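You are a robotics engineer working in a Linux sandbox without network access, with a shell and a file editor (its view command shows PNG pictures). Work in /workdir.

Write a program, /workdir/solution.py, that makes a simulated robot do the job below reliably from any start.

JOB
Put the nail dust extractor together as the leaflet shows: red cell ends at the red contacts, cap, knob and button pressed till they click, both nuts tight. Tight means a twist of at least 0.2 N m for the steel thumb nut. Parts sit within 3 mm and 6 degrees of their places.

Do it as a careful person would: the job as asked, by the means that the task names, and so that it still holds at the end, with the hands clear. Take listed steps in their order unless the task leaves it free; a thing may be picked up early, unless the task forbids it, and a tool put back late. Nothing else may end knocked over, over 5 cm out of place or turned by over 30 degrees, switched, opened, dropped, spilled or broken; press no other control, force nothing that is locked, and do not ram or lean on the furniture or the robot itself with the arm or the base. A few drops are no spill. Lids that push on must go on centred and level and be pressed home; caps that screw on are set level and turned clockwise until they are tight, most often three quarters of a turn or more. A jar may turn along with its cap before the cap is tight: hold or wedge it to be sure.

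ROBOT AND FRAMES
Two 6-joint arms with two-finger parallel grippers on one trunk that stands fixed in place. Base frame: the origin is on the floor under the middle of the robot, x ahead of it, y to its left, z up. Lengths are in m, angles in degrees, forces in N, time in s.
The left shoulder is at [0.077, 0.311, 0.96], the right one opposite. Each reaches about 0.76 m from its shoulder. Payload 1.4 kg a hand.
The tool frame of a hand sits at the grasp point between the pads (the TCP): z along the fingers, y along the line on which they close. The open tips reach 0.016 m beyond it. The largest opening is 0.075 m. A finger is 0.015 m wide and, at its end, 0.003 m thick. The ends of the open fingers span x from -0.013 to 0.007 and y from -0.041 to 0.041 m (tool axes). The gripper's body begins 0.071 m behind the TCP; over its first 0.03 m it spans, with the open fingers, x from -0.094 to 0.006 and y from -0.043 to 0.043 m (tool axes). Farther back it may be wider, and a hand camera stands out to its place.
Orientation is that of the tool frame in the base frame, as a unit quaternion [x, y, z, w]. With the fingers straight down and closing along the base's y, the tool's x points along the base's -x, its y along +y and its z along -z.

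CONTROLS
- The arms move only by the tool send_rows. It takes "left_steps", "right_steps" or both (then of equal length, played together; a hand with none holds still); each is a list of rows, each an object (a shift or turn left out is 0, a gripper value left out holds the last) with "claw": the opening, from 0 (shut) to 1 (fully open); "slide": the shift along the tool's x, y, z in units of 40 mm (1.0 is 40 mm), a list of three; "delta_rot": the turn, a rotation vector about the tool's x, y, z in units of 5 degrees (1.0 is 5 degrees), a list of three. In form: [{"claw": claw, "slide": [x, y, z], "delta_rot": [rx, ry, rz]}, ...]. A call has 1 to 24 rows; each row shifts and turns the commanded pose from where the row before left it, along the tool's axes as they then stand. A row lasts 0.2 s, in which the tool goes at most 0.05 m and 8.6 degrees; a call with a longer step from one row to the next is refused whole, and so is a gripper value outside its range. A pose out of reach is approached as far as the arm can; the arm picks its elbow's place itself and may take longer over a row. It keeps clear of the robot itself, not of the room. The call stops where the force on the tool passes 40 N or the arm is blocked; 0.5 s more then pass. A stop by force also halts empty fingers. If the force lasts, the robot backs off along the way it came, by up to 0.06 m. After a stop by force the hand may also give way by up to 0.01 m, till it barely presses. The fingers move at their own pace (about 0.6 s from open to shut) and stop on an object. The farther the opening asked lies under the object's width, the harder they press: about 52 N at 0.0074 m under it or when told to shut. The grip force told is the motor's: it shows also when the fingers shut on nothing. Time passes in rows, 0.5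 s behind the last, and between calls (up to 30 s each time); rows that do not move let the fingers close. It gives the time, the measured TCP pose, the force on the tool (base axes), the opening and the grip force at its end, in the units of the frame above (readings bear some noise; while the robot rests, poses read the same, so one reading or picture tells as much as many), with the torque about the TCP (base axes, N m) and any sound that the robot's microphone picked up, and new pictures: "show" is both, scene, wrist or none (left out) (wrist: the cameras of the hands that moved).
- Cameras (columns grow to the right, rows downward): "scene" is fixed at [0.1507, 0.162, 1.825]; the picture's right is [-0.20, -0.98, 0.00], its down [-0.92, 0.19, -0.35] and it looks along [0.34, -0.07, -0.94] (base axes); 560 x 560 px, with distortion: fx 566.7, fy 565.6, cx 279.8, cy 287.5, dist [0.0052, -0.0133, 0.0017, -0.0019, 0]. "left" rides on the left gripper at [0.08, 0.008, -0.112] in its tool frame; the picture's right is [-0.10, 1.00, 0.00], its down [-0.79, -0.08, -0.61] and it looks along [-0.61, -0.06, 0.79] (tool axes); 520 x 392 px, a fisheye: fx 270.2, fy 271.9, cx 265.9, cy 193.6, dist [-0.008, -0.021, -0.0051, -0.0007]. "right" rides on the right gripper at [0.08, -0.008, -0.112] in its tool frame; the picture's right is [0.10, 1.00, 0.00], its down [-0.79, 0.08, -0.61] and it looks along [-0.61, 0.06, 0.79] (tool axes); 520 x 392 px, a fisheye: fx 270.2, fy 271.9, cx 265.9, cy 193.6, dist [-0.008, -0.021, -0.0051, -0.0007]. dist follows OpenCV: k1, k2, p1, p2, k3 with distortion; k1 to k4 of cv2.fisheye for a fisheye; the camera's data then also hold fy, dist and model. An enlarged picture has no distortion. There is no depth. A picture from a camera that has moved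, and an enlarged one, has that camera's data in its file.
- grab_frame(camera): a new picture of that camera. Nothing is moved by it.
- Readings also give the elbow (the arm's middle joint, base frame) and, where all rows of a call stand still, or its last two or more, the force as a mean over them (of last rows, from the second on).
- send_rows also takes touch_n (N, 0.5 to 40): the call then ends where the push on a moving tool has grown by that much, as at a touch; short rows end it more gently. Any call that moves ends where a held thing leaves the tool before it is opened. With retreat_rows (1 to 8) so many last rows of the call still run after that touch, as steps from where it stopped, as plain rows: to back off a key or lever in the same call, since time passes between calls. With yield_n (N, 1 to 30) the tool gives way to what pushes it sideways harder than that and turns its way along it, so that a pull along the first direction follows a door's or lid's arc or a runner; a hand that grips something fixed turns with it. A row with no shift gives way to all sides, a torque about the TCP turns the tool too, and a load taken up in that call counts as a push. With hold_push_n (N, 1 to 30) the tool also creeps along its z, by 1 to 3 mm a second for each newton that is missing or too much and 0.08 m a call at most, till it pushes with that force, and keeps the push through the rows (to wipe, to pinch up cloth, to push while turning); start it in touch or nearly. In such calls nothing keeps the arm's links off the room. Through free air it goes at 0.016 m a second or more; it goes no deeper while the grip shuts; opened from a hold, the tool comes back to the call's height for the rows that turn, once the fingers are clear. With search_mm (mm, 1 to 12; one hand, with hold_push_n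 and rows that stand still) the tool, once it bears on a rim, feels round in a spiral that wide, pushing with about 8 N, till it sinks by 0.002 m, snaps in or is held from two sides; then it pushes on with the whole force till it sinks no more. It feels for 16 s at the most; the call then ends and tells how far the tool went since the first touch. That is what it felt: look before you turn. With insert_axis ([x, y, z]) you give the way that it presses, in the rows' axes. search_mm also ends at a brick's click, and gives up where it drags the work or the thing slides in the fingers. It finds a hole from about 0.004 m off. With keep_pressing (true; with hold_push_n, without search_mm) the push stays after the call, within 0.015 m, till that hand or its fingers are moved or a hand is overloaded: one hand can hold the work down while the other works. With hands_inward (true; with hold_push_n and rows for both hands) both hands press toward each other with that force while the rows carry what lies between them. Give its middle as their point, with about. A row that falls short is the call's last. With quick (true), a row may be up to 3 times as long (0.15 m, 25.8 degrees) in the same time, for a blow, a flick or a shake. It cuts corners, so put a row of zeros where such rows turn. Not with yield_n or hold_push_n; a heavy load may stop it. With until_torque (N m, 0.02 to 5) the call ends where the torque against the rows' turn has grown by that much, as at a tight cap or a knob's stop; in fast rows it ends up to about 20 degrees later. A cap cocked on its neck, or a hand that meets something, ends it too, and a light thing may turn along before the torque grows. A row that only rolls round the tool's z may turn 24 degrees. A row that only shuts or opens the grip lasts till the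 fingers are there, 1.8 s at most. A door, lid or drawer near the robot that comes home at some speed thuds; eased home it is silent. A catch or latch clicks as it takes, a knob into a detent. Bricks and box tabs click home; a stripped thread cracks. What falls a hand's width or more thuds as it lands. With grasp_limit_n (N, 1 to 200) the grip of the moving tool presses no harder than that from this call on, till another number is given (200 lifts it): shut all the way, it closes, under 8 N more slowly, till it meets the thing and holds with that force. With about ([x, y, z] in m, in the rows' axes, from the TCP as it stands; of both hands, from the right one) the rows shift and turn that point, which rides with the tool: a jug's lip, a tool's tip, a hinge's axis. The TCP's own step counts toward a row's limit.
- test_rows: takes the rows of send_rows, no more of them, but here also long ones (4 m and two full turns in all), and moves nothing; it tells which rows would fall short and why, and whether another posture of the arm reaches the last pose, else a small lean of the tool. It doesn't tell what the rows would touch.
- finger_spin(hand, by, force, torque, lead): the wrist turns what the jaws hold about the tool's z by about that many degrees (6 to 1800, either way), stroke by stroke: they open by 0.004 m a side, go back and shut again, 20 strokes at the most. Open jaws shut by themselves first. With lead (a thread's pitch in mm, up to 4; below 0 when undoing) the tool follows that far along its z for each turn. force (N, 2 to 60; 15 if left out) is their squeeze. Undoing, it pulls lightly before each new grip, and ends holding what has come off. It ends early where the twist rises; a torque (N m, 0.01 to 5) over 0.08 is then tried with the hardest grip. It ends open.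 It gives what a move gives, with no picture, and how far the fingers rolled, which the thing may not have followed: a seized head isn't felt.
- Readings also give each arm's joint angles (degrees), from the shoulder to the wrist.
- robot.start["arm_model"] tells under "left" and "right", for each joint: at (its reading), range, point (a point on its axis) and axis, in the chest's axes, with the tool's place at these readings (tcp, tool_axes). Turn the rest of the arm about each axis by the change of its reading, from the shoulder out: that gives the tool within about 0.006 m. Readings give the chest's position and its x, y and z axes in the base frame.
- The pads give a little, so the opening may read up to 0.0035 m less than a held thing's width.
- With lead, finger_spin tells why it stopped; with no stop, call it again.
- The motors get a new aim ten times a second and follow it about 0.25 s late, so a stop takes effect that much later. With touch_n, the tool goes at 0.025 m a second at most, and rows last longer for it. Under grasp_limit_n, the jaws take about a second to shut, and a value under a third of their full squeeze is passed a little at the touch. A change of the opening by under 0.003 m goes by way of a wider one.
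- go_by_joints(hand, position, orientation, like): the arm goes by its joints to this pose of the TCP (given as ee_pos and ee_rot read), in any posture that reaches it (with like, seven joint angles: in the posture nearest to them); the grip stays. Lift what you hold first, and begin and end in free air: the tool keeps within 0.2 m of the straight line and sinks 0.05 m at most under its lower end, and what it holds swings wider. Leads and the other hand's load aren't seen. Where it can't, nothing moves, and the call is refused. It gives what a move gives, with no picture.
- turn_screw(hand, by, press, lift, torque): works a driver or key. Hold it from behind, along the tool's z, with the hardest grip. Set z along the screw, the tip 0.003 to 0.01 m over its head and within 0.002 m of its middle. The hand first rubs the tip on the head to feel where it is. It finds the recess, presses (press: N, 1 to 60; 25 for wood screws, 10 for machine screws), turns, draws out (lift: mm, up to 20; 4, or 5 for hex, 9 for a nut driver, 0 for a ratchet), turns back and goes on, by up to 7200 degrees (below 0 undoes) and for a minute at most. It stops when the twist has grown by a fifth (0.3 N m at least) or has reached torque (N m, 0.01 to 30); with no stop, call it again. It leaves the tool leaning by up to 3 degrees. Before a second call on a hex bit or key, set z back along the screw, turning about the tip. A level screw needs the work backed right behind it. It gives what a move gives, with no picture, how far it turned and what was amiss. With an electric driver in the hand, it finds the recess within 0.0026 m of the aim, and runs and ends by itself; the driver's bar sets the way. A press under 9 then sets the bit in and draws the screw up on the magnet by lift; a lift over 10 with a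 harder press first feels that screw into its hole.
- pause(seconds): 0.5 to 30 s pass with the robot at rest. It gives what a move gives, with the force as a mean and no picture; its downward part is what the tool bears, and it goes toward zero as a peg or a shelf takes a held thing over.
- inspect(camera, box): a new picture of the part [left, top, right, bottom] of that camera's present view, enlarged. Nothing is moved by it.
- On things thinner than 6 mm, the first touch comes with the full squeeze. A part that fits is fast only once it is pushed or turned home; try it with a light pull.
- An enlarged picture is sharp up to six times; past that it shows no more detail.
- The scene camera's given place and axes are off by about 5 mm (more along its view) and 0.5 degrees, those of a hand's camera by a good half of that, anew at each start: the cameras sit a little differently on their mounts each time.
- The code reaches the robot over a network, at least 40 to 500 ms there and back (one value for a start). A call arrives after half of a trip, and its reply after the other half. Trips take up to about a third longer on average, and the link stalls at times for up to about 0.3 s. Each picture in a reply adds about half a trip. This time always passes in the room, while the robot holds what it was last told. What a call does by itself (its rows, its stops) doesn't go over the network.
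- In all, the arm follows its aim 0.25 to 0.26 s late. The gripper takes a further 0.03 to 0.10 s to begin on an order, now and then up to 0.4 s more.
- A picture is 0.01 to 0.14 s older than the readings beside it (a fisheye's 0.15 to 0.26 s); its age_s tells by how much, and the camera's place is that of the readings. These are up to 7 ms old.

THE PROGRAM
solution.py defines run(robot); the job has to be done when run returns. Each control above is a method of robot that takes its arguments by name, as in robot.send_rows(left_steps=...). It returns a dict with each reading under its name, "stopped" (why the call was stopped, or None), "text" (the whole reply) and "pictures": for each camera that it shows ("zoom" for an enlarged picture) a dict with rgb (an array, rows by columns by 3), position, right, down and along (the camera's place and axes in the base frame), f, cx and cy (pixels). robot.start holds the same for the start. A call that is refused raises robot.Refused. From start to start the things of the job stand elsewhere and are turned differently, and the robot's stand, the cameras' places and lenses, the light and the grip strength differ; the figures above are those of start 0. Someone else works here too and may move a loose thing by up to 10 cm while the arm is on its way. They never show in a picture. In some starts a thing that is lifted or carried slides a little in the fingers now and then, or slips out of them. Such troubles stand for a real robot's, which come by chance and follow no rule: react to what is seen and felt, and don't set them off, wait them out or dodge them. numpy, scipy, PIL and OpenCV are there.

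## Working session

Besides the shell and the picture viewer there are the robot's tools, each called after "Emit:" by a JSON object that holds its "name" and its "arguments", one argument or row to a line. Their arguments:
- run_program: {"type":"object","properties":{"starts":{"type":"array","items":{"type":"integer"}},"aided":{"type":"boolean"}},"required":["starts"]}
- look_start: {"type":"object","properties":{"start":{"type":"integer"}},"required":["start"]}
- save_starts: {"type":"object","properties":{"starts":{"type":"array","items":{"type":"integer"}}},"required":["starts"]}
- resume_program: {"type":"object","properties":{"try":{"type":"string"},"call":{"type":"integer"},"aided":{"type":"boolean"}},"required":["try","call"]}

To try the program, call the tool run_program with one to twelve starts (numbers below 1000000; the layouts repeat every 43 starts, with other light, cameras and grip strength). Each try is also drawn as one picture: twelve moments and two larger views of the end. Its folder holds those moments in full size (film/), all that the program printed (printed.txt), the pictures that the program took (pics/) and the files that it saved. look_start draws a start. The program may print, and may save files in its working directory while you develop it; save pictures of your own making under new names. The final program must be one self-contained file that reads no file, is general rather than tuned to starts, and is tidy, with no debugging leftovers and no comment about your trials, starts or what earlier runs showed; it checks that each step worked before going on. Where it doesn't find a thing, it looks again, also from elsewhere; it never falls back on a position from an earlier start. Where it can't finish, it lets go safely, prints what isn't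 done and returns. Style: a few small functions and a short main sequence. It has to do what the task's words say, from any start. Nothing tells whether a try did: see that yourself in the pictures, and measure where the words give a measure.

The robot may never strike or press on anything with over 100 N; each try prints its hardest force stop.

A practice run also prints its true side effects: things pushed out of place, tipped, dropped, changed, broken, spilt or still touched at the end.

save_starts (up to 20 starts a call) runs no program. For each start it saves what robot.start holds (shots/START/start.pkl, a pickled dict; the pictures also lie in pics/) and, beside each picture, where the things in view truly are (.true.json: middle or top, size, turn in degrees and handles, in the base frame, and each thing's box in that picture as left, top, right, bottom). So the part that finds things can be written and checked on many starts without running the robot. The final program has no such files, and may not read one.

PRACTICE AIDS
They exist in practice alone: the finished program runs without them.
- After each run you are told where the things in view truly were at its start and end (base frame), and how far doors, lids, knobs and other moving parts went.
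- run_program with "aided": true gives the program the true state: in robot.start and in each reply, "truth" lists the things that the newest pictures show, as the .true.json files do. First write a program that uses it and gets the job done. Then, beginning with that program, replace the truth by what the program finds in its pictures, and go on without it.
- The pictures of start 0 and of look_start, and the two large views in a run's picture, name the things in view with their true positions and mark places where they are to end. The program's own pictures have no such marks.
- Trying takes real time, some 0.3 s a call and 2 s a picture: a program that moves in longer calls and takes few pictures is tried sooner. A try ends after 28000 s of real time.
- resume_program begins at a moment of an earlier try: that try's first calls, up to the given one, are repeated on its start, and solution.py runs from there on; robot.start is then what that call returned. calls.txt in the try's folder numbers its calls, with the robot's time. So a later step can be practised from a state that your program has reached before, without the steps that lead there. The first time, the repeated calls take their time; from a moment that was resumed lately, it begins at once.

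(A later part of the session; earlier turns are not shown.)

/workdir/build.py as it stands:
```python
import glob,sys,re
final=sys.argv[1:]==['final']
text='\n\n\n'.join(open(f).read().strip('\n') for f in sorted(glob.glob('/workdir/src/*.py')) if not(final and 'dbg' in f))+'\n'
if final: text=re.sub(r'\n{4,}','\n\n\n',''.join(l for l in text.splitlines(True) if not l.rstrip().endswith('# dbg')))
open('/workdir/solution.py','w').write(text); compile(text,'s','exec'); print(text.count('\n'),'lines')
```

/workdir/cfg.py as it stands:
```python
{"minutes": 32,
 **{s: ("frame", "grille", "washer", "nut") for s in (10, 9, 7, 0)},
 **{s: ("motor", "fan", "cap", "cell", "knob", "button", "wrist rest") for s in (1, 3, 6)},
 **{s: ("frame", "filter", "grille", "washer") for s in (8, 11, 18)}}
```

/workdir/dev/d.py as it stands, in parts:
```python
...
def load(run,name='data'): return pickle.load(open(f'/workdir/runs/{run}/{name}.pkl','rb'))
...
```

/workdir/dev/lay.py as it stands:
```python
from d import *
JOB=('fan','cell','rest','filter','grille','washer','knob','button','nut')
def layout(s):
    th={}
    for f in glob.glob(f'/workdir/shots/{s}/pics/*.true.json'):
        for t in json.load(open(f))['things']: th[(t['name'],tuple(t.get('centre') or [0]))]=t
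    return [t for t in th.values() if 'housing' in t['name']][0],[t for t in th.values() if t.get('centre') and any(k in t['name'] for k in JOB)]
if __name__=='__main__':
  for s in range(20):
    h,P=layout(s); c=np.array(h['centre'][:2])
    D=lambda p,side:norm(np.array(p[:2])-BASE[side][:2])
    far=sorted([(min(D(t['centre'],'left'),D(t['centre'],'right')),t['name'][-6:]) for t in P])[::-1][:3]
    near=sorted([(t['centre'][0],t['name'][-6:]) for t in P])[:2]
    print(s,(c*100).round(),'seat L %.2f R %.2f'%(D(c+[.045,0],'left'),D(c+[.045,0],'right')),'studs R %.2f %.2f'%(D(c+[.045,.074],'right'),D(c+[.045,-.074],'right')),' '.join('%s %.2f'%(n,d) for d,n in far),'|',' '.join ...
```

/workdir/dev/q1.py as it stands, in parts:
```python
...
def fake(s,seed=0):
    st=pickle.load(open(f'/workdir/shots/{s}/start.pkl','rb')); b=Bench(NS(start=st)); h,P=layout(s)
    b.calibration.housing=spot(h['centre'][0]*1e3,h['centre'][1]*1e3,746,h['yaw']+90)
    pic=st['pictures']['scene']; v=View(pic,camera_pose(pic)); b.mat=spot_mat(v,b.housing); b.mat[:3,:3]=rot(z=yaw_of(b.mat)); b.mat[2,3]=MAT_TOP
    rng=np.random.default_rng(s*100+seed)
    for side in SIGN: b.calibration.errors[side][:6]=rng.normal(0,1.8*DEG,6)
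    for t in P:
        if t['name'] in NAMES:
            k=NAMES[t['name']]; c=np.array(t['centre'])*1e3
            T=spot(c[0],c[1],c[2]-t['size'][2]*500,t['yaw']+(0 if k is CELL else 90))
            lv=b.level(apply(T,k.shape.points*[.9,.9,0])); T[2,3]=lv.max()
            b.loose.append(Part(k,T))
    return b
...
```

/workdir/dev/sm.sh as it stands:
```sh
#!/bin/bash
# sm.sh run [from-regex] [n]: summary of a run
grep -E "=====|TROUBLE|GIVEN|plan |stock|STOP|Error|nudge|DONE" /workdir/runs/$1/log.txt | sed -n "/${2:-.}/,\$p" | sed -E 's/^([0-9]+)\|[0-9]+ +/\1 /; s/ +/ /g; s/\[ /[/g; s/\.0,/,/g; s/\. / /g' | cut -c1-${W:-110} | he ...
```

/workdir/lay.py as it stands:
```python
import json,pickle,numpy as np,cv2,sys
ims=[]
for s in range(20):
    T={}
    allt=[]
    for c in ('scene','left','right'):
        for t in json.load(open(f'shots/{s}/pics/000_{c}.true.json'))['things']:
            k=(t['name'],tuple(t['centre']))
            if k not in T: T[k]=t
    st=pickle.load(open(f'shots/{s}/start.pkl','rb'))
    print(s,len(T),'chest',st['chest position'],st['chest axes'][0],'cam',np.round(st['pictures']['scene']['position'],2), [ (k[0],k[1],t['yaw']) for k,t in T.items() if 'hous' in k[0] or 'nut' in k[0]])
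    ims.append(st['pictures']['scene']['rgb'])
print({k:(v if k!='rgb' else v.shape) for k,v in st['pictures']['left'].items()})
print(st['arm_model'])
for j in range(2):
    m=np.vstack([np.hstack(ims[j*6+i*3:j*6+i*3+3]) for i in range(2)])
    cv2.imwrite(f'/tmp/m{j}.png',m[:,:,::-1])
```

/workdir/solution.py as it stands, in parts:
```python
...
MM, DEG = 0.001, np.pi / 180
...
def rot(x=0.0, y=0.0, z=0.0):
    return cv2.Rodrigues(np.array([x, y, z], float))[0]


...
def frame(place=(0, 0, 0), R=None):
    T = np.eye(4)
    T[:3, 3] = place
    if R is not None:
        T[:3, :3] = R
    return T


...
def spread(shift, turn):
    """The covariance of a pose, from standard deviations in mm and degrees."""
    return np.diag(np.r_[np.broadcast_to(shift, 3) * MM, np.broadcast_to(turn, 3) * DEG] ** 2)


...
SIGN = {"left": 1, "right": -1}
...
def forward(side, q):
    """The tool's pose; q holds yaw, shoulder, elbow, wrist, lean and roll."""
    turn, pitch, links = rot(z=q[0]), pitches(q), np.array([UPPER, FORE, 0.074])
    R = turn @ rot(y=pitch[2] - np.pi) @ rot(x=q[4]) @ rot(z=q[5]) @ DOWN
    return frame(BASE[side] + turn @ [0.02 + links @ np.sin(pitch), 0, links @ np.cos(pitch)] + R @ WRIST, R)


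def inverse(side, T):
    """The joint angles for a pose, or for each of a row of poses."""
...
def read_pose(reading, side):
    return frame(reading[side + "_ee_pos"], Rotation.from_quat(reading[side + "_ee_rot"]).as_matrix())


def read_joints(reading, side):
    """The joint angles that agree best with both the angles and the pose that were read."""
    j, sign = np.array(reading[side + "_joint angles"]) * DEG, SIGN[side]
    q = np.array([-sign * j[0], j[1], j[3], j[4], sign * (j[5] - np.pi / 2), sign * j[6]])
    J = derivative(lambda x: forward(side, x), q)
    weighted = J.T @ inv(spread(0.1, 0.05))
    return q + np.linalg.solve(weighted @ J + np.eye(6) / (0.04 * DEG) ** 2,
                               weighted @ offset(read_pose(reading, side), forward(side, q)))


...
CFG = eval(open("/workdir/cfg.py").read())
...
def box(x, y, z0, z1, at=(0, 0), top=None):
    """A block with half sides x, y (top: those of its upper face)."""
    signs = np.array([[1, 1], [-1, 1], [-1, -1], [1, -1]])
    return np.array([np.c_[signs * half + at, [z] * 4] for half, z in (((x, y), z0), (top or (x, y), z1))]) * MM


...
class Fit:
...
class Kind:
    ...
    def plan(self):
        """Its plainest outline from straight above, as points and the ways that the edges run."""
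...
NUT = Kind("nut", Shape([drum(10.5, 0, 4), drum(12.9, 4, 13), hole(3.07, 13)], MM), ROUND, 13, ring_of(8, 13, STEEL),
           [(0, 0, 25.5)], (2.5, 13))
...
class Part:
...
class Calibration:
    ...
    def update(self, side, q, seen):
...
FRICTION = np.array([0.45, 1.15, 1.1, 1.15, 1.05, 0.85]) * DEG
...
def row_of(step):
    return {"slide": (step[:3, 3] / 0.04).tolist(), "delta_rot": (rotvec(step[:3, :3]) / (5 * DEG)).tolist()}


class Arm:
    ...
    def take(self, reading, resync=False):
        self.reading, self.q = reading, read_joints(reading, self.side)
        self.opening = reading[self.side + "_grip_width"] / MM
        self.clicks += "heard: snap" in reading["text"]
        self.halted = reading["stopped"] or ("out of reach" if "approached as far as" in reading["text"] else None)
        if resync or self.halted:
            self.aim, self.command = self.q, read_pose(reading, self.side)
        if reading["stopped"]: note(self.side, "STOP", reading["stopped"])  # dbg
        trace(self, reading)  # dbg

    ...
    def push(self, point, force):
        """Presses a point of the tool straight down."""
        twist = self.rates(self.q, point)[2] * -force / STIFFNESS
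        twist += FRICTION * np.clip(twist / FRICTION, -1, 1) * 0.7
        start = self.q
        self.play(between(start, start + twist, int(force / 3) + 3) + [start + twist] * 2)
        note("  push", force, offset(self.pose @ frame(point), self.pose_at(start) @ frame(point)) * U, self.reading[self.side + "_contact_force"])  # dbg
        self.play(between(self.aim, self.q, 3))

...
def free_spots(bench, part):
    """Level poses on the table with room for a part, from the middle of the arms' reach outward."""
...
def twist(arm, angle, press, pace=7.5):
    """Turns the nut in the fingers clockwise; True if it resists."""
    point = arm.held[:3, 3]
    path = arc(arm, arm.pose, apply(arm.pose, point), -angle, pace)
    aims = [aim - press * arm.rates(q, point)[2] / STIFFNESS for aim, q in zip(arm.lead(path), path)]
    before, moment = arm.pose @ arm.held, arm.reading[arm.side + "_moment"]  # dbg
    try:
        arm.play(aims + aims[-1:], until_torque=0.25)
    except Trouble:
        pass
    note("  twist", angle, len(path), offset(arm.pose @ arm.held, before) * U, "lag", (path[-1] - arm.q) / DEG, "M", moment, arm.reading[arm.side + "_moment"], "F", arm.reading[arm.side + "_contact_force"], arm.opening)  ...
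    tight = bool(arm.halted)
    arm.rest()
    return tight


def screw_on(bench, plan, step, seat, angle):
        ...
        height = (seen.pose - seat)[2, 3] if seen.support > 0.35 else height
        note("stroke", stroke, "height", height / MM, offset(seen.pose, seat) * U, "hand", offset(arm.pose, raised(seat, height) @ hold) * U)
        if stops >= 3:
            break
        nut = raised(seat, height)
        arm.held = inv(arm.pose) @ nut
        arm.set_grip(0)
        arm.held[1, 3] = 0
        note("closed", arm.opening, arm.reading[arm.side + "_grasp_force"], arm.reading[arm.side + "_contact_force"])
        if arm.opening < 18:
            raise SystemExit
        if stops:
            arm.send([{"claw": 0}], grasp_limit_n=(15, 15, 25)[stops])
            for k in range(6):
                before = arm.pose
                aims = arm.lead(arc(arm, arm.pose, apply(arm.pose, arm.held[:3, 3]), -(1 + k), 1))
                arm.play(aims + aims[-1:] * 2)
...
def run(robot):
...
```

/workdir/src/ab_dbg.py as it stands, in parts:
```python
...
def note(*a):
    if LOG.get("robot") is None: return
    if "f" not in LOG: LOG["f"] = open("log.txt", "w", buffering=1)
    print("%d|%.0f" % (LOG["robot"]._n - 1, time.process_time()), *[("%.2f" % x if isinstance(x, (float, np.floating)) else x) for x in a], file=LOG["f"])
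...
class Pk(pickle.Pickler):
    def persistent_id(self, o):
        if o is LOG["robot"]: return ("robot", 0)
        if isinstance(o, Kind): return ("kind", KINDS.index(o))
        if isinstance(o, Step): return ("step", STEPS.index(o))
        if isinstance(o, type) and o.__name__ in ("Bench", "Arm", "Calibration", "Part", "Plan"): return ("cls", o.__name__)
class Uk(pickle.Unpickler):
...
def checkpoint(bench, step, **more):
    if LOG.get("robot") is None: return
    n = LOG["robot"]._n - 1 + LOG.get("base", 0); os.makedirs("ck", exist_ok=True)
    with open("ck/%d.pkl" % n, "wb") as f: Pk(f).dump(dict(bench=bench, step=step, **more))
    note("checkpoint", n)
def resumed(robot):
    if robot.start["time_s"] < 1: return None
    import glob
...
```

```bash
cd /workdir; python - <<'E'
s=open('/workdir/src/ab_dbg.py').read()
s=s.replace('''isinstance(o, type) and o.__name__ in ("Bench", "Arm", "Calibration", "Part", "Plan")''','''isinstance(o, type) and o.__module__ == Pk.__module__''')
s=s.replace('''    with open("ck/%d.pkl" % n, "wb") as f: Pk(f).dump(dict(bench=bench, step=step, **more))
''','''    try:
        with open("ck/%d.pkl" % n, "wb") as f: Pk(f).dump(dict(bench=bench, step=step, **more))
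    except Exception as e: note("no checkpoint", e)
''')
open('/workdir/src/ab_dbg.py','w').write(s)
E
cat dev/d.py | head -20; cat dev/tr.py | head; sed -n '/^class View/,/^class Chart/p' src/b_vision.py | head -60; grep -n "^def \|^class " src/b_vision.py
```

```text
import sys,pickle,time,json,glob; sys.path.insert(0,'/workdir'); sys.path.insert(0,'/workdir/dev')
from solution import *
from mont import mont
np.set_printoptions(precision=2,suppress=True,linewidth=200)
U=np.array([1e3]*3+[1/DEG]*3)
def draw(view,items,scale=1,text=None):
    im=cv2.resize(view.rgb[:,:,::-1].copy(),None,fx=scale,fy=scale,interpolation=cv2.INTER_CUBIC)
    im=(255*(im/255.)**.75).astype(np.uint8)
    for k,(sh,T) in enumerate(items):
        for p in (view.project(view.edges(sh,T,5000)[0])+.5)*scale-.5: cv2.circle(im,tuple((p*16).astype(int)),12,[(255,0,255),(0,255,255),(255,255,0)][k%3],-1,cv2.LINE_AA,4)
    if text: cv2.putText(im,text,(4,16),0,.55,(0,0,0),3); cv2.putText(im,text,(4,16),0,.55,(0,255,255),1)
    return im
def load(run,name='data'): return pickle.load(open(f'/workdir/runs/{run}/{name}.pkl','rb'))
import solution as _S
_C={}
def _sol(x):
    k=(len(x),float(x[-1].sum()))
    if k not in _C: _C[k]=Shape(x); _C[k].tag='assembly'
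    return _C[k]
def shape_of(tag):
from d import *
NAMES={'fan motor':MOTOR,'fan wheel':FAN,'battery cell':CELL,'wrist rest':REST,'filter frame':FRAME,'pleated filter':FILTER,'copper grille':GRILLE,'rubber washer':WASHER,'yellow fan cap':CAP,'speed knob':KNOB,'power button':BUTTON,'steel thumb nut':NUT}
def truth(run):
    from lay import layout
    h,P=layout(int(run.split('start')[1])%43)
    return h,[(NAMES[t['name']],t) for t in P if t['name'] in NAMES]
class View:
    """A picture without distortion, its camera's pose, and the (shape, pose) pairs in its way."""

    def __init__(self, picture, pose, blockers=(), white=5.25):
        self.rgb, self.f, self.centre = picture["rgb"], picture["f"], np.array([picture["cx"], picture["cy"]])
        self.pose, self.eye, self.blockers, self.white = pose, pose[:3, 3], list(blockers), white

    @cached_property
    def smooth(self):
        return cv2.GaussianBlur(self.rgb.astype(np.float32) + 25, (0, 0), 1.0)

    def tones(self, points):
        return np.log(sample(self.smooth, self.project(points)[None])[0])

    def project(self, points):
        c = apply(inv(self.pose), points)
        return c[..., :2] / np.maximum(c[..., 2:], 1e-3) * self.f + self.centre

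    def covers(self, points):
        uv = self.project(points)
        return np.all((uv > 3) & (uv < np.array(self.rgb.shape[1::-1]) - 4), -1)

    def blocked(self, points):
        hidden = np.zeros(len(points), bool)
        for shape, T in self.blockers:
            hidden |= shape.hides(apply(inv(T), self.eye), apply(inv(T), points), 0.7 * MM)
        return hidden

    def edges(self, shape, T, most=1400):
        """The shape's visible edge points, and the ways that the edges run there."""
        eye = apply(inv(T), self.eye)
        i = shape.outline(eye)
        i = i[self.covers(apply(T, shape.points[i]))]
        i = i[::len(i) // most + 1]
        i = i[~shape.hides(eye, shape.points[i])]
        i = i[~self.blocked(apply(T, shape.points[i]))]
        return apply(T, shape.points[i]), shape.ways[i] @ T[:3, :3].T

    def peaks(self, uv, normal, span):
        """Offsets and strengths of the picture's edges along each normal."""
        s = np.arange(-span - 2, span + 3, dtype=np.float32)
        line, along = uv[:, None] + s[:, None] * normal[:, None], normal[:, None, ::-1] * [2, -2]
        a, b, c = (sample(self.smooth, line + k * along) for k in (-1, 0, 1))
        mean = (a + b + c) / 3
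        slope, light = (mean[:, 2:] - mean[:, :-2]) / 2, mean[:, 2:-2]
        left, mid, right, across = (norm(d / light, axis=2) for d in (slope[:, :-2], slope[:, 1:-1], slope[:, 2:], (a - c)[:, 2:-2] / 4))
        clean = np.maximum(mid - 1.5 * across - 0.006, 0) * ((mid > left) & (mid >= right))
        shift = np.clip(0.5 * (right - left) / (2 * mid - left - right + 1e-9), -0.5, 0.5)
        return s[2:-2] + shift, clean / (clean + 0.03)

    def compare(self, shape, T, span):
        """For each visible edge point: its pixels per shift and turn, and the edges found near it."""
        points, ways = self.edges(shape, T)
        if len(points) < 12:
            return None
        uv, c = self.project(points), apply(inv(self.pose), points)
        normal = unit(self.project(points + MM * ways) - uv)[:, ::-1] * [1, -1]
        rate = np.c_[normal, -np.sum(normal * c[:, :2], 1) / c[:, 2]] * (self.f / c[:, 2:]) @ self.pose[:3, :3].T
        return np.c_[rate, np.cross(points - T[:3, 3], rate)], *self.peaks(uv, normal, span)

3:def box(x, y, z0, z1, at=(0, 0), top=None):
9:def drum(r, z0, z1, at=(0, 0), top=None, n=24):
16:def rim(x, y, inner_x, inner_y, z0, z1, at=(0, 0)):
23:def hole(r, z, at=(0, 0)):
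28:class Shape:
76:class Wire:
93:def camera_pose(picture):
98:def sample(image, uv):
102:class View:
164:class Fit:
170:def fit(shape, start, views, cov, widths=(8, 4, 2, 1.2), prior=None):
190:class Chart:
223:def search(shape, poses, chart, most=1):
229:def refit(shape, guess, view, centre, size, reach, cov, rolls=(0,)):
```

```bash
cd /workdir; cat > dev/mock.py <<'E'
"""mock.py layout [kinds]: runs the job on ideal kinematics with blind vision, to catch Python errors"""
import os,shutil
from q1 import *
import solution as S
s=int(sys.argv[1]); d=f'/tmp/mock_start{s}'; shutil.rmtree(d,ignore_errors=True); os.makedirs(d); os.chdir(d)
class R:
    class Refused(Exception): pass
    def __init__(me):
        me.start=pickle.load(open(f'/workdir/shots/{s}/start.pkl','rb')); me._n=0; me.t=0; me.width=0; me.tw=0
        me.q={k:read_joints(me.start,k) for k in SIGN}; me.cmd={k:read_pose(me.start,k) for k in SIGN}; me.w={k:75 for k in SIGN}
    def reply(me,stopped=None):
        me._n+=1; me.t+=.8; r=dict(time_s=me.t,stopped=stopped,text='heard: snap'*(me._n%2))
        for k,g in SIGN.items():
            q=me.q[k]/DEG; T=forward(k,me.q[k])
            r.update({k+'_ee_pos':T[:3,3],k+'_ee_rot':Rotation.from_matrix(T[:3,:3]).as_quat(),k+'_joint angles':[-g*q[0],q[1],0,q[2],q[3],90+g*q[4],g*q[5]],k+'_grip_width':me.w[k]*MM,k+'_contact_force':[0,0,0],k+'_moment':[0,0,0],k+'_grasp_force':0})
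        return r
    def send_rows(me,left_steps=None,right_steps=None,**o):
        stop=None
        for k,rows in (('left',left_steps),('right',right_steps)):
            if rows is not None: assert 1<=len(rows)<=24,len(rows)
            for row in rows or []:
                a,b=np.array(row.get('slide',[0]*3))*.04,np.array(row.get('delta_rot',[0.]*3))*5*DEG; me.t+=.2
                assert norm(a)<=.05 and norm(b)<=8.6*DEG,row
                me.cmd[k]=me.cmd[k]@frame(a,rot(*b)); c=inverse(k,me.cmd[k]); me.q[k]=np.clip(me.q[k],c-FRICTION,c+FRICTION)
                if 'claw' in row: me.w[k]=max(row['claw']*75,me.width if me.cmd[k][2,3]<.885 else 0); me.t+=.6
            if rows and 'until_torque' in o:
                me.tw+=1
                if me.tw%6>3: stop='the torque has grown'; me.cmd[k]=forward(k,me.q[k])
        return me.reply(stop)
    def go_by_joints(me,hand,position,orientation):
        me.cmd[hand]=frame(position,Rotation.from_quat(orientation).as_matrix()); me.q[hand]=inverse(hand,me.cmd[hand]); return me.reply()
    def inspect(me,camera,box):
        me._n+=1; me.t+=.4; assert box[2]>box[0]>=0
        return dict(pictures=dict(zoom=dict(rgb=np.zeros((8,8,3),np.uint8),f=1000,cx=4,cy=4)))
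robot=R()
def set_up(b):
    f=fake(s); b.calibration.housing,b.calibration.errors,b.mat,b.loose=f.calibration.housing,f.calibration.errors,f.mat,f.loose
    b.loose.append(Part(NUT,next(free_spots(b,Part(NUT,np.eye(4))))))
S.set_up=set_up
S.fit=lambda shape,start,*a,**k: Fit(start,.7,spread(.2,.1))
S.refit=lambda shape,start,*a,**k: Fit(start,.7,spread(.2,.1))
S.guesses=lambda *a,**k: []
S.best_parts=lambda kind,found,*a,**k: [Part(kind,f[1],.7) for f in found[:1]]
S.keep=lambda *a,**k: None
g=S.grasp
def grasp(bench,plan): robot.width=plan.width-1.2; return g(bench,plan)
S.grasp=grasp
if sys.argv[2:]: S.CFG[s]=sys.argv[2:]
else: S.CFG.pop(s,None)
S.run(robot)
print(s,'sim %.0f s'%robot.t,robot._n,'calls, cpu %.0f'%time.process_time()); os.system("grep -E 'TROUBLE|GIVEN|DONE|no checkpoint' log.txt | head; grep -B4 -E '^[A-Za-z_.]*(Error|Exception)' log.txt")
E
python build.py; cd dev; python mock.py 9 & python mock.py 0; wait
```

```text
1794 lines
629|32 DONE
0 sim 1104 s 630 calls, cpu 32
607|82 DONE
9 sim 1085 s 608 calls, cpu 82
```

Emit:
{"name": "run_program", "arguments": {
  "starts": [10,9,7,0,1,3,8,11],
  "aided": true
}}

```text
start 10: the program ran to its end; ended at 673 s after 354 calls; force stops 0; side effects: none; picture: runs/016_start10/film.png
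truly, at the start (base frame, m): extractor housing middle [0.363, 0.02, 0.798], turned -90.0 degrees; fan motor middle [0.357, 0.362, 0.769], turned 24.0 degrees; fan wheel middle [0.202, 0.306, 0.754], turned 100.0 degrees; battery cell middle [0.306, -0.264, 0.753], turned -118.0 degrees; battery cell middle [0.264, -0.2, 0.753], turned -86.0 degrees; wrist rest middle [0.218, -0.35, 0.765], turned -57.0 degrees; filter frame middle [0.426, 0.233, 0.756], turned -90.0 degrees; pleated filter middle [0.457, 0.451, 0.752], turned 35.0 degrees; pleated filter middle [0.372, -0.33, 0.754], turned -91.0 degrees; copper grille middle [0.426, -0.193, 0.758], turned -90.0 degrees; rubber washer middle [0.25, 0.496, 0.744], turned -75.0 degrees; rubber washer middle [0.352, 0.496, 0.744], turned -109.0 degrees; yellow fan cap middle [0.329, 0.227, 0.752], turned 11.0 degrees; speed knob middle [0.282, 0.142, 0.754], turned -14.0 degrees; power button middle [0.184, 0.118, 0.747], turned 177.0 degrees; steel thumb nut middle [0.321, -0.148, 0.752], turned 152.0 degrees
truly, at the end (base frame, m): extractor housing middle [0.363, 0.02, 0.798], turned -90.0 degrees; fan motor middle [0.357, 0.362, 0.769], turned 24.0 degrees; fan wheel middle [0.202, 0.306, 0.754], turned 100.0 degrees; battery cell middle [0.306, -0.264, 0.753], turned -118.0 degrees; battery cell middle [0.264, -0.2, 0.753], turned -86.0 degrees; wrist rest middle [0.218, -0.35, 0.765], turned -57.0 degrees; filter frame middle [0.408, 0.021, 0.814], turned -90.0 degrees; pleated filter middle [0.457, 0.452, 0.752], turned 35.0 degrees; pleated filter middle [0.372, -0.33, 0.754], turned -91.0 degrees; copper grille middle [0.408, 0.021, 0.828], turned -90.0 degrees; rubber washer middle [0.408, -0.053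, 0.832], turned 156.0 degrees; rubber washer middle [0.408, 0.095, 0.832], turned 174.0 degrees; yellow fan cap middle [0.329, 0.227, 0.752], turned 11.0 degrees; speed knob middle [0.282, 0.142, 0.754], turned -14.0 degrees; power button middle [0.184, 0.118, 0.747], turned 177.0 degrees; steel thumb nut middle [0.401, -0.198, 0.752], turned 18.0 degrees

start 9: the program ran to its end; ended at 1186 s after 508 calls; force stops 0; side effects: dx nut is still touched; picture: runs/016_start9/film.png
truly, at the start (base frame, m): extractor housing middle [0.413, -0.03, 0.798], turned -90.0 degrees; fan motor middle [0.387, 0.449, 0.763], turned 22.0 degrees; fan wheel middle [0.318, 0.301, 0.755], turned -90.0 degrees; battery cell middle [0.35, -0.245, 0.753], turned -90.0 degrees; battery cell middle [0.301, -0.28, 0.753], turned -158.0 degrees; wrist rest middle [0.306, -0.499, 0.761], turned 7.0 degrees; filter frame middle [0.476, 0.183, 0.756], turned -90.0 degrees; pleated filter middle [0.503, 0.362, 0.754], turned -42.0 degrees; pleated filter middle [0.51, -0.403, 0.754], turned 174.0 degrees; copper grille middle [0.476, -0.243, 0.758], turned -90.0 degrees; rubber washer middle [0.259, -0.206, 0.75], turned -65.0 degrees; rubber washer middle [0.285, 0.134, 0.75], turned -91.0 degrees; yellow fan cap middle [0.368, 0.138, 0.752], turned 90.0 degrees; speed knob middle [0.345, 0.089, 0.754], turned 106.0 degrees; power button middle [0.298, 0.215, 0.753], turned -24.0 degrees; steel thumb nut middle [0.35, -0.165, 0.752], turned 90.0 degrees
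truly, at the end (base frame, m): extractor housing middle [0.413, -0.029, 0.798], turned -90.0 degrees; fan motor middle [0.387, 0.449, 0.763], turned 22.0 degrees; fan wheel middle [0.317, 0.301, 0.755], turned -90.0 degrees; battery cell middle [0.35, -0.245, 0.753], turned -90.0 degrees; battery cell middle [0.301, -0.28, 0.753], turned -158.0 degrees; wrist rest middle [0.306, -0.499, 0.761], turned 7.0 degrees; filter frame middle [0.458, -0.029, 0.814], turned -89.0 degrees; pleated filter middle [0.503, 0.363, 0.754], turned -42.0 degrees; pleated filter middle [0.51, -0.403, 0.754], turned 174.0 degrees; copper grille middle [0.458, -0.029, 0.828], turned -90.0 degrees; rubber washer middle [0.458, -0.102, 0.832], turned -5.0 degrees; rubber washer middle [0.458, 0.045, 0.832], turned -47.0 degrees; yellow fan cap middle [0.368, 0.138, 0.752], turned 90.0 degrees; speed knob middle [0.345, 0.089, 0.754], turned 106.0 degrees; power button middle [0.298, 0.215, 0.753], turned -24.0 degrees; steel thumb nut middle [0.35, -0.165, 0.752], turned 90.0 degrees

start 7: the program ran to its end; ended at 930 s after 479 calls; force stops 0; side effects: none; picture: runs/016_start7/film.png
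truly, at the start (base frame, m): extractor housing middle [0.469, 0.033, 0.798], turned -90.0 degrees; fan motor middle [0.291, 0.006, 0.766], turned 8.0 degrees; fan wheel middle [0.366, 0.393, 0.755], turned -156.0 degrees; battery cell middle [0.406, -0.182, 0.753], turned -90.0 degrees; battery cell middle [0.349, -0.182, 0.753], turned -90.0 degrees; wrist rest middle [0.307, -0.264, 0.766], turned 178.0 degrees; filter frame middle [0.532, 0.246, 0.756], turned -90.0 degrees; pleated filter middle [0.58, 0.456, 0.748], turned -87.0 degrees; pleated filter middle [0.488, -0.368, 0.753], turned 123.0 degrees; copper grille middle [0.546, -0.196, 0.758], turned -87.0 degrees; rubber washer middle [0.273, 0.067, 0.744], turned -4.0 degrees; rubber washer middle [0.282, -0.068, 0.744], turned -154.0 degrees; yellow fan cap middle [0.424, 0.201, 0.752], turned 90.0 degrees; speed knob middle [0.379, 0.201, 0.754], turned 90.0 degrees; power button middle [0.324, 0.238, 0.753], turned -170.0 degrees; steel thumb nut middle [0.406, -0.123, 0.752], turned 147.0 degrees
truly, at the end (base frame, m): extractor housing middle [0.469, 0.033, 0.798], turned -90.0 degrees; fan motor middle [0.29, 0.006, 0.766], turned 7.0 degrees; fan wheel middle [0.366, 0.393, 0.755], turned -156.0 degrees; battery cell middle [0.406, -0.182, 0.753], turned -90.0 degrees; battery cell middle [0.349, -0.182, 0.753], turned -90.0 degrees; wrist rest middle [0.307, -0.264, 0.766], turned 178.0 degrees; filter frame middle [0.514, 0.034, 0.814], turned -90.0 degrees; pleated filter middle [0.58, 0.456, 0.748], turned -87.0 degrees; pleated filter middle [0.488, -0.368, 0.753], turned 123.0 degrees; copper grille middle [0.514, 0.033, 0.828], turned -91.0 degrees; rubber washer middle [0.513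, -0.041, 0.832], turned -47.0 degrees; rubber washer middle [0.514, 0.107, 0.832], turned -109.0 degrees; yellow fan cap middle [0.424, 0.201, 0.752], turned 90.0 degrees; speed knob middle [0.379, 0.201, 0.754], turned 90.0 degrees; power button middle [0.324, 0.238, 0.753], turned -170.0 degrees; steel thumb nut middle [0.514, 0.107, 0.843], turned 167.0 degrees

start 0: the program ran to its end; ended at 930 s after 444 calls; force stops 0; side effects: none; picture: runs/016_start0/film.png
truly, at the start (base frame, m): extractor housing middle [0.563, 0.02, 0.798], turned -90.0 degrees; fan motor middle [0.507, 0.464, 0.763], turned 16.0 degrees; fan wheel middle [0.481, 0.273, 0.755], turned -85.0 degrees; battery cell middle [0.5, -0.195, 0.753], turned -90.0 degrees; battery cell middle [0.392, -0.144, 0.75], turned -42.0 degrees; wrist rest middle [0.409, -0.317, 0.767], turned 50.0 degrees; filter frame middle [0.626, 0.233, 0.756], turned -90.0 degrees; pleated filter middle [0.651, 0.393, 0.754], turned -178.0 degrees; pleated filter middle [0.668, -0.342, 0.754], turned -66.0 degrees; copper grille middle [0.625, -0.178, 0.758], turned -13.0 degrees; rubber washer middle [0.367, 0.261, 0.744], turned -148.0 degrees; rubber washer middle [0.378, 0.003, 0.744], turned -142.0 degrees; yellow fan cap middle [0.518, 0.188, 0.752], turned 90.0 degrees; speed knob middle [0.451, 0.182, 0.754], turned -73.0 degrees; power button middle [0.394, 0.216, 0.747], turned 108.0 degrees; steel thumb nut middle [0.5, -0.115, 0.752], turned 90.0 degrees
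truly, at the end (base frame, m): extractor housing middle [0.595, 0.052, 0.798], turned -71.0 degrees; fan motor middle [0.507, 0.464, 0.763], turned 16.0 degrees; fan wheel middle [0.482, 0.273, 0.755], turned -85.0 degrees; battery cell middle [0.501, -0.195, 0.753], turned -90.0 degrees; battery cell middle [0.392, -0.144, 0.75], turned -42.0 degrees; wrist rest middle [0.41, -0.317, 0.767], turned 50.0 degrees; filter frame middle [0.638, 0.068, 0.814], turned -72.0 degrees; pleated filter middle [0.651, 0.394, 0.754], turned -178.0 degrees; pleated filter middle [0.669, -0.341, 0.754], turned -66.0 degrees; copper grille middle [0.622, -0.183, 0.758], turned -13.0 degrees; rubber washer middle [0.367, 0.261, 0.744], turned -148.0 degrees; rubber washer middle [0.378, 0.003, 0.744], turned -142.0 degrees; yellow fan cap middle [0.519, 0.188, 0.752], turned 90.0 degrees; speed knob middle [0.452, 0.182, 0.754], turned -73.0 degrees; power button middle [0.394, 0.216, 0.747], turned 108.0 degrees; steel thumb nut middle [0.501, -0.115, 0.752], turned 90.0 degrees

start 1: the program ran to its end; ended at 822 s after 512 calls; force stops 0; side effects: none; picture: runs/016_start1/film.png
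truly, at the start (base frame, m): extractor housing middle [0.473, -0.018, 0.798], turned -89.0 degrees; fan motor middle [0.341, 0.217, 0.769], turned -79.0 degrees; fan wheel middle [0.372, 0.311, 0.755], turned -89.0 degrees; battery cell middle [0.396, -0.28, 0.753], turned 94.0 degrees; battery cell middle [0.309, -0.199, 0.751], turned -175.0 degrees; wrist rest middle [0.354, -0.432, 0.765], turned 77.0 degrees; filter frame middle [0.532, 0.196, 0.756], turned -89.0 degrees; pleated filter middle [0.601, 0.37, 0.754], turned 82.0 degrees; pleated filter middle [0.644, -0.394, 0.752], turned -85.0 degrees; copper grille middle [0.539, -0.23, 0.758], turned -89.0 degrees; rubber washer middle [0.546, 0.308, 0.75], turned 22.0 degrees; rubber washer middle [0.448, 0.335, 0.75], turned -68.0 degrees; yellow fan cap middle [0.423, 0.169, 0.752], turned 179.0 degrees; speed knob middle [0.38, 0.148, 0.754], turned 91.0 degrees; power button middle [0.252, 0.202, 0.747], turned -13.0 degrees; steel thumb nut middle [0.436, -0.139, 0.752], turned 34.0 degrees
truly, at the end (base frame, m): extractor housing middle [0.473, -0.018, 0.798], turned -89.0 degrees; fan motor middle [0.517, -0.017, 0.775], turned 1.0 degrees; fan wheel middle [0.518, -0.016, 0.781], turned -156.0 degrees; battery cell middle [0.382, -0.019, 0.784], turned 91.0 degrees; battery cell middle [0.407, -0.019, 0.784], turned -89.0 degrees; wrist rest middle [0.394, -0.019, 0.793], turned -89.0 degrees; filter frame middle [0.532, 0.196, 0.756], turned -89.0 degrees; pleated filter middle [0.601, 0.37, 0.754], turned 82.0 degrees; pleated filter middle [0.644, -0.394, 0.752], turned -85.0 degrees; copper grille middle [0.539, -0.23, 0.758], turned -89.0 degrees; rubber washer middle [0.546, 0.308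, 0.75], turned 22.0 degrees; rubber washer middle [0.448, 0.335, 0.75], turned -68.0 degrees; yellow fan cap middle [0.517, -0.017, 0.796], turned 163.0 degrees; speed knob middle [0.395, -0.088, 0.781], turned 75.0 degrees; power button middle [0.394, 0.05, 0.779], turned 15.0 degrees; steel thumb nut middle [0.436, -0.139, 0.752], turned 34.0 degrees

start 3: the program ran to its end; ended at 730 s after 307 calls; force stops 0; side effects: none; picture: runs/016_start3/film.png
truly, at the start (base frame, m): extractor housing middle [0.53, -0.058, 0.798], turned -90.0 degrees; fan motor middle [0.607, 0.462, 0.763], turned 122.0 degrees; fan wheel middle [0.37, 0.339, 0.754], turned 152.0 degrees; battery cell middle [0.515, -0.256, 0.753], turned 91.0 degrees; battery cell middle [0.307, -0.318, 0.747], turned -72.0 degrees; wrist rest middle [0.421, -0.478, 0.765], turned 26.0 degrees; filter frame middle [0.593, 0.155, 0.756], turned -90.0 degrees; pleated filter middle [0.596, 0.298, 0.754], turned -90.0 degrees; pleated filter middle [0.627, -0.485, 0.752], turned -171.0 degrees; copper grille middle [0.593, -0.271, 0.758], turned -90.0 degrees; rubber washer middle [0.401, -0.178, 0.75], turned -92.0 degrees; rubber washer middle [0.434, -0.24, 0.75], turned 58.0 degrees; yellow fan cap middle [0.455, 0.149, 0.752], turned -13.0 degrees; speed knob middle [0.44, 0.11, 0.754], turned 90.0 degrees; power button middle [0.345, 0.194, 0.747], turned -171.0 degrees; steel thumb nut middle [0.467, -0.193, 0.752], turned 90.0 degrees
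truly, at the end (base frame, m): extractor housing middle [0.53, -0.058, 0.798], turned -90.0 degrees; fan motor middle [0.575, -0.058, 0.775], turned 90.0 degrees; fan wheel middle [0.575, -0.058, 0.781], turned 101.0 degrees; battery cell middle [0.516, -0.313, 0.753], turned 90.0 degrees; battery cell middle [0.44, -0.057, 0.784], turned 90.0 degrees; wrist rest middle [0.421, -0.478, 0.765], turned 26.0 degrees; filter frame middle [0.593, 0.155, 0.756], turned -90.0 degrees; pleated filter middle [0.596, 0.298, 0.754], turned -90.0 degrees; pleated filter middle [0.627, -0.486, 0.752], turned -171.0 degrees; copper grille middle [0.593, -0.271, 0.758], turned -90.0 degrees; rubber washer middle [0.401, -0.178, 0.75], turned -92.0 degrees; rubber washer middle [0.434, -0.24, 0.75], turned 58.0 degrees; yellow fan cap middle [0.575, -0.058, 0.796], turned -30.0 degrees; speed knob middle [0.44, 0.11, 0.754], turned 90.0 degrees; power button middle [0.345, 0.194, 0.747], turned -171.0 degrees; steel thumb nut middle [0.467, -0.193, 0.752], turned 90.0 degrees

start 8: the program ran to its end; ended at 950 s after 450 calls; force stops 0; side effects: none; picture: runs/016_start8/film.png
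truly, at the start (base frame, m): extractor housing middle [0.463, 0.07, 0.798], turned -90.0 degrees; fan motor middle [0.281, 0.15, 0.766], turned -120.0 degrees; fan wheel middle [0.364, 0.44, 0.755], turned -168.0 degrees; battery cell middle [0.407, -0.194, 0.753], turned 72.0 degrees; battery cell middle [0.31, -0.125, 0.753], turned -33.0 degrees; wrist rest middle [0.368, -0.288, 0.767], turned -21.0 degrees; filter frame middle [0.526, 0.283, 0.756], turned -90.0 degrees; pleated filter middle [0.588, 0.468, 0.753], turned -168.0 degrees; pleated filter middle [0.559, -0.314, 0.754], turned -74.0 degrees; copper grille middle [0.549, -0.149, 0.758], turned -91.0 degrees; rubber washer middle [0.423, 0.324, 0.75], turned 44.0 degrees; rubber washer middle [0.267, -0.017, 0.744], turned -4.0 degrees; yellow fan cap middle [0.418, 0.238, 0.752], turned 90.0 degrees; speed knob middle [0.373, 0.238, 0.754], turned 90.0 degrees; power button middle [0.296, 0.239, 0.747], turned 30.0 degrees; steel thumb nut middle [0.349, -0.043, 0.752], turned -11.0 degrees
truly, at the end (base frame, m): extractor housing middle [0.463, 0.07, 0.798], turned -90.0 degrees; fan motor middle [0.281, 0.15, 0.766], turned -120.0 degrees; fan wheel middle [0.364, 0.44, 0.755], turned -168.0 degrees; battery cell middle [0.407, -0.194, 0.753], turned 72.0 degrees; battery cell middle [0.31, -0.125, 0.753], turned -33.0 degrees; wrist rest middle [0.368, -0.288, 0.767], turned -21.0 degrees; filter frame middle [0.513, -0.05, 0.8], turned -94.0 degrees; pleated filter middle [0.535, 0.466, 0.753], turned -173.0 degrees; pleated filter middle [0.515, -0.027, 0.829], turned -97.0 degrees; copper grille middle [0.549, -0.15, 0.758], turned -92.0 degrees; rubber washer middle [0.423, 0.324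, 0.75], turned 44.0 degrees; rubber washer middle [0.267, -0.017, 0.744], turned -4.0 degrees; yellow fan cap middle [0.418, 0.238, 0.752], turned 90.0 degrees; speed knob middle [0.373, 0.238, 0.754], turned 90.0 degrees; power button middle [0.296, 0.239, 0.747], turned 30.0 degrees; steel thumb nut middle [0.349, -0.043, 0.752], turned -11.0 degrees

start 11: the program ran to its end; ended at 420 s after 225 calls; force stops 0; side effects: none; picture: runs/016_start11/film.png
truly, at the start (base frame, m): extractor housing middle [0.367, 0.07, 0.798], turned -92.0 degrees; fan motor middle [0.456, 0.54, 0.763], turned 80.0 degrees; fan wheel middle [0.335, 0.426, 0.755], turned -156.0 degrees; battery cell middle [0.4, -0.145, 0.753], turned -90.0 degrees; battery cell middle [0.274, -0.152, 0.747], turned 6.0 degrees; wrist rest middle [0.366, -0.358, 0.764], turned -153.0 degrees; filter frame middle [0.526, 0.283, 0.756], turned -90.0 degrees; pleated filter middle [0.576, 0.496, 0.752], turned -30.0 degrees; pleated filter middle [0.557, -0.352, 0.751], turned 80.0 degrees; copper grille middle [0.526, -0.143, 0.758], turned -90.0 degrees; rubber washer middle [0.279, 0.319, 0.744], turned 22.0 degrees; rubber washer middle [0.276, -0.098, 0.744], turned 173.0 degrees; yellow fan cap middle [0.416, 0.273, 0.752], turned 32.0 degrees; speed knob middle [0.366, 0.243, 0.754], turned -126.0 degrees; power button middle [0.333, 0.327, 0.753], turned -67.0 degrees; steel thumb nut middle [0.4, -0.065, 0.752], turned 90.0 degrees
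truly, at the end (base frame, m): extractor housing middle [0.367, 0.07, 0.798], turned -92.0 degrees; fan motor middle [0.456, 0.54, 0.763], turned 80.0 degrees; fan wheel middle [0.335, 0.426, 0.755], turned -156.0 degrees; battery cell middle [0.4, -0.145, 0.753], turned -90.0 degrees; battery cell middle [0.274, -0.152, 0.747], turned 6.0 degrees; wrist rest middle [0.366, -0.358, 0.764], turned -153.0 degrees; filter frame middle [0.413, 0.068, 0.814], turned -92.0 degrees; pleated filter middle [0.402, 0.033, 0.82], turned -91.0 degrees; pleated filter middle [0.414, 0.103, 0.816], turned 88.0 degrees; copper grille middle [0.526, -0.143, 0.758], turned -90.0 degrees; rubber washer middle [0.279, 0.319, 0.744], turned 22.0 degrees; rubber washer middle [0.276, -0.098, 0.744], turned 173.0 degrees; yellow fan cap middle [0.416, 0.273, 0.752], turned 32.0 degrees; speed knob middle [0.366, 0.243, 0.754], turned -126.0 degrees; power button middle [0.333, 0.327, 0.753], turned -67.0 degrees; steel thumb nut middle [0.4, -0.065, 0.752], turned 90.0 degrees
```

```bash
cd /workdir; for s in 10 9 7 0; do echo "--- $s"; W=100 dev/sm.sh 016_start$s "=====" 40 | grep -v stock; done
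```

```text
--- 10
32 ===== frame
57 plan frame left seat cost 0.11 tilt 5.00 13 37 29 [-10 40 101 34 2 7.] [-37 49 69 58 3 34.]
101 ===== grille
101 plan grille right seat cost 0.51 tilt 10.00 34.80 58.80 50.80 [16 39 101 33 -2 -13.] [41 52 58 6
138 ===== washer
138 plan washer left seat cost 1.21 tilt 5.00 19 43 24 [37 37 107 30 -4 5.] [-31 39 82 54 -0 -2.]
200 ===== washer
200 plan washer left seat cost 1.54 tilt 15.00 19 43 24 [49 18 139 13 6 37.] [-46 51 61 53 -0 -2.]
242 ===== nut
242 plan nut left seat cost 5.87 tilt 5.00 25.50 32.50 41.50 [-66 64 59 69 -0 48.] [-25 45 72 67 -4 
245 plan nut left seat cost 2.86 tilt 5.00 25.50 49.50 41.50 [-64 54 75 53 -4 45.] [-25 45 72 67 -4 
253 TROUBLE the nut is not between the fingers
257 plan nut left seat cost 2.83 tilt 5.00 25.50 49.50 41.50 [-64 54 75 54 -4 45.] [-25 45 72 67 -4 
265 TROUBLE the nut is not between the fingers
269 plan nut left seat cost 2.81 tilt 5.00 25.50 49.50 41.50 [-64 54 75 54 -4 45.] [-25 45 72 67 -4 
277 TROUBLE the nut is not between the fingers
281 plan nut left seat cost 2.79 tilt 5.00 25.50 49.50 41.50 [-64 54 75 54 -4 45.] [-25 45 72 67 -4 
287 plan nut right shove cost 6.76 tilt 8.18 0 0 0 [26 29 122 31 1 -24.] [26 40 102 40 1 -25.]
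292 plan nut right shove cost 6.72 tilt 0.00 0 0 0 [26 29 122 31 1 -24.] [26 40 102 40 1 -25.]
307 plan nut right shove cost 6.25 tilt 10.00 0 0 0 [30 32 116 24 1 -29.] [21 38 105 29 3 -20.]
321 plan nut right shove cost 6.11 tilt 0.00 0 0 0 [17 48 86 47 1 -16.] [26 47 90 46 1 -24.]
324 plan nut right shove cost 6.34 tilt 0.00 0 0 0 [27 40 102 40 1 -26.] [19 47 89 46 1 -18.]
340 plan nut right shove cost 6.15 tilt 0.00 0 0 0 [21 50 83 49 1 -20.] [13 47 90 46 1 -12.]
343 plan nut right shove cost 6.22 tilt 0.00 0 0 0 [24 43 97 42 1 -23.] [15 45 93 44 1 -14.]
354 GIVEN UP the nut could not be fitted
354 DONE
--- 9
35 ===== frame
60 plan frame left seat cost 0.70 tilt 20.00 13 37 29 [-16 39 102 19 5 16.] [-41 53 61 50 12 40.]
117 ===== grille
117 plan grille right seat cost 0.48 tilt 10.00 34.80 58.80 50.80 [7 44 90 36 -1 -8.] [33 53 57 62 -
152 ===== washer
152 plan washer left seat cost 1.39 tilt 10.00 19 43 24 [-37 19 138 11 -7 -36.] [-32 49 63 56 -0 3.]
229 ===== washer
229 plan washer right shove cost 4.08 tilt 2.81 0 0 0 [25 20 137 24 1 34.] [39 21 136 24 1 20.]
247 plan washer right seat cost 2.88 tilt 5.00 19 35 24 [40 16 144 14 5 33.] [26 49 66 61 1 3.]
250 plan washer right rest cost 5.22 tilt 15.00 19 43 43 [20 33 125 37 6 -21.] [17 52 84 59 1 -3.]
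277 plan washer right seat cost 1.23 tilt 5.00 19 43 24 [16 34 112 29 -1 -17.] [26 49 66 61 1 3.]
317 ===== nut
317 plan nut right shove cost 3.59 tilt 7.73 0 0 0 [22 29 122 30 1 7.] [33 28 123 29 1 -4.]
320 plan nut right shove cost 5.25 tilt 0.00 0 0 0 [20 31 119 31 1 -21.] [25 22 134 25 1 -26.]
334 plan nut right rest cost 5.89 tilt 15.00 25.50 49.50 41.50 [22 33 123 39 6 -23.] [16 32 122 30 1
337 plan nut right rest cost 7.07 tilt 20.00 25.50 49.50 41.50 [20 30 128 34 8 -21.] [13 35 120 32 2
362 plan nut left seat cost 1.24 tilt 15.00 25.50 49.50 41.50 [-59 60 63 42 -5 -14.] [-33 44 71 51 7
508 GIVEN UP wall clock 1185.80
--- 7
28 ===== frame
52 plan frame left seat cost 0.82 tilt 20.00 13 37 29 [-6 49 85 28 2 8.] [-31 59 51 55 9 32.]
95 ===== grille
95 plan grille right seat cost 2.13 tilt 30.00 34.80 58.80 50.80 [13 45 93 13 -4 -11.] [39 57 51 47 
133 ===== washer
133 plan washer left seat cost 1.43 tilt 15.00 19 43 24 [-58 44 96 28 -2 -14.] [-22 53 58 57 -3 -5.]
178 ===== washer
178 plan washer right seat cost 1.68 tilt 20.00 19 43 24 [60 40 101 20 3 12.] [29 52 59 49 1 -2.]
228 ===== nut
228 plan nut right shove cost 6.41 tilt 13.01 0 0 0 [21 51 81 48 1 -23.] [29 44 94 42 1 -30.]
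233 plan nut right shove cost 6.40 tilt 10.00 0 0 0 [24 40 101 29 1 4.] [33 40 101 29 -0 -4.]
249 plan nut right shove cost 6.96 tilt 10.00 0 0 0 [29 43 96 31 2 -30.] [34 33 113 24 1 -35.]
252 plan nut left seat cost 1.62 tilt 15.00 25.50 49.50 41.50 [-48 62 59 46 -0 5.] [-22 54 54 63 8 3
412 left STOP stopped in row 15 (left hand): the torque grew by the amount asked; the commanded pose
448 ===== nut
479 GIVEN UP no nut is found
479 DONE
--- 0
29 ===== frame
54 plan frame left seat cost 2.86 tilt 35.00 13 37 29 [-8 52 83 10 6 7.] [-32 62 49 38 18 27.]
89 ===== grille
89 plan grille right seat cost 6.20 tilt 45.00 34.80 58.80 50.80 [3 70 45 45 44 65.] [35 60 52 25 -2
153 TROUBLE the housing is not seen
163 plan grille right seat cost 7.15 tilt 45.00 34.80 58.80 50.80 [2 67 47 43 45 66.] [36 65 43 27 -
201 plan grille right shove cost 5.97 tilt 29.44 0 0 0 [20 64 57 25 0 8.] [15 51 83 12 2 12.]
216 plan grille right shove cost 5.44 tilt 29.44 0 0 0 [-1 66 54 27 2 -2.] [2 49 86 11 0 -4.]
222 plan grille right shove cost 5.45 tilt 31.03 0 0 0 [-1 60 64 21 2 -2.] [3 48 89 9 -0 -5.]
239 plan grille right seat cost 6.67 tilt 45.00 34.80 58.80 50.80 [-2 61 65 32 49 62.] [36 65 43 27 
270 plan grille right shove cost 5.92 tilt 9.67 0 0 0 [3 64 55 48 1 54.] [12 58 67 42 -0 46.]
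290 plan grille right seat cost 6.16 tilt 45.00 34.80 58.80 50.80 [3 60 66 25 39 50.] [36 65 43 27 -
293 plan grille right seat cost 6.67 tilt 45.00 34.80 58.80 50.80 [2 67 51 44 44 65.] [36 65 43 27 -
306 TROUBLE the housing is not seen
318 plan grille right seat cost 6.62 tilt 45.00 34.80 58.80 50.80 [2 67 51 43 44 65.] [36 65 43 27 -
338 TROUBLE the housing is not seen
350 plan grille right seat cost 6.62 tilt 45.00 34.80 58.80 50.80 [2 67 51 43 44 65.] [36 65 43 27 -
369 right STOP stopped in row 10 (right hand): the held thing left the tool; the commanded pose is n
369 TROUBLE the right arm was stopped: stopped in row 10 (right hand): the held thing left the tool;
406 plan grille right seat cost 6.92 tilt 45.00 34.80 58.80 50.80 [2 69 48 44 44 65.] [36 65 43 27 -
432 TROUBLE the housing is not seen
444 GIVEN UP the grille could not be fitted
444 DONE
```

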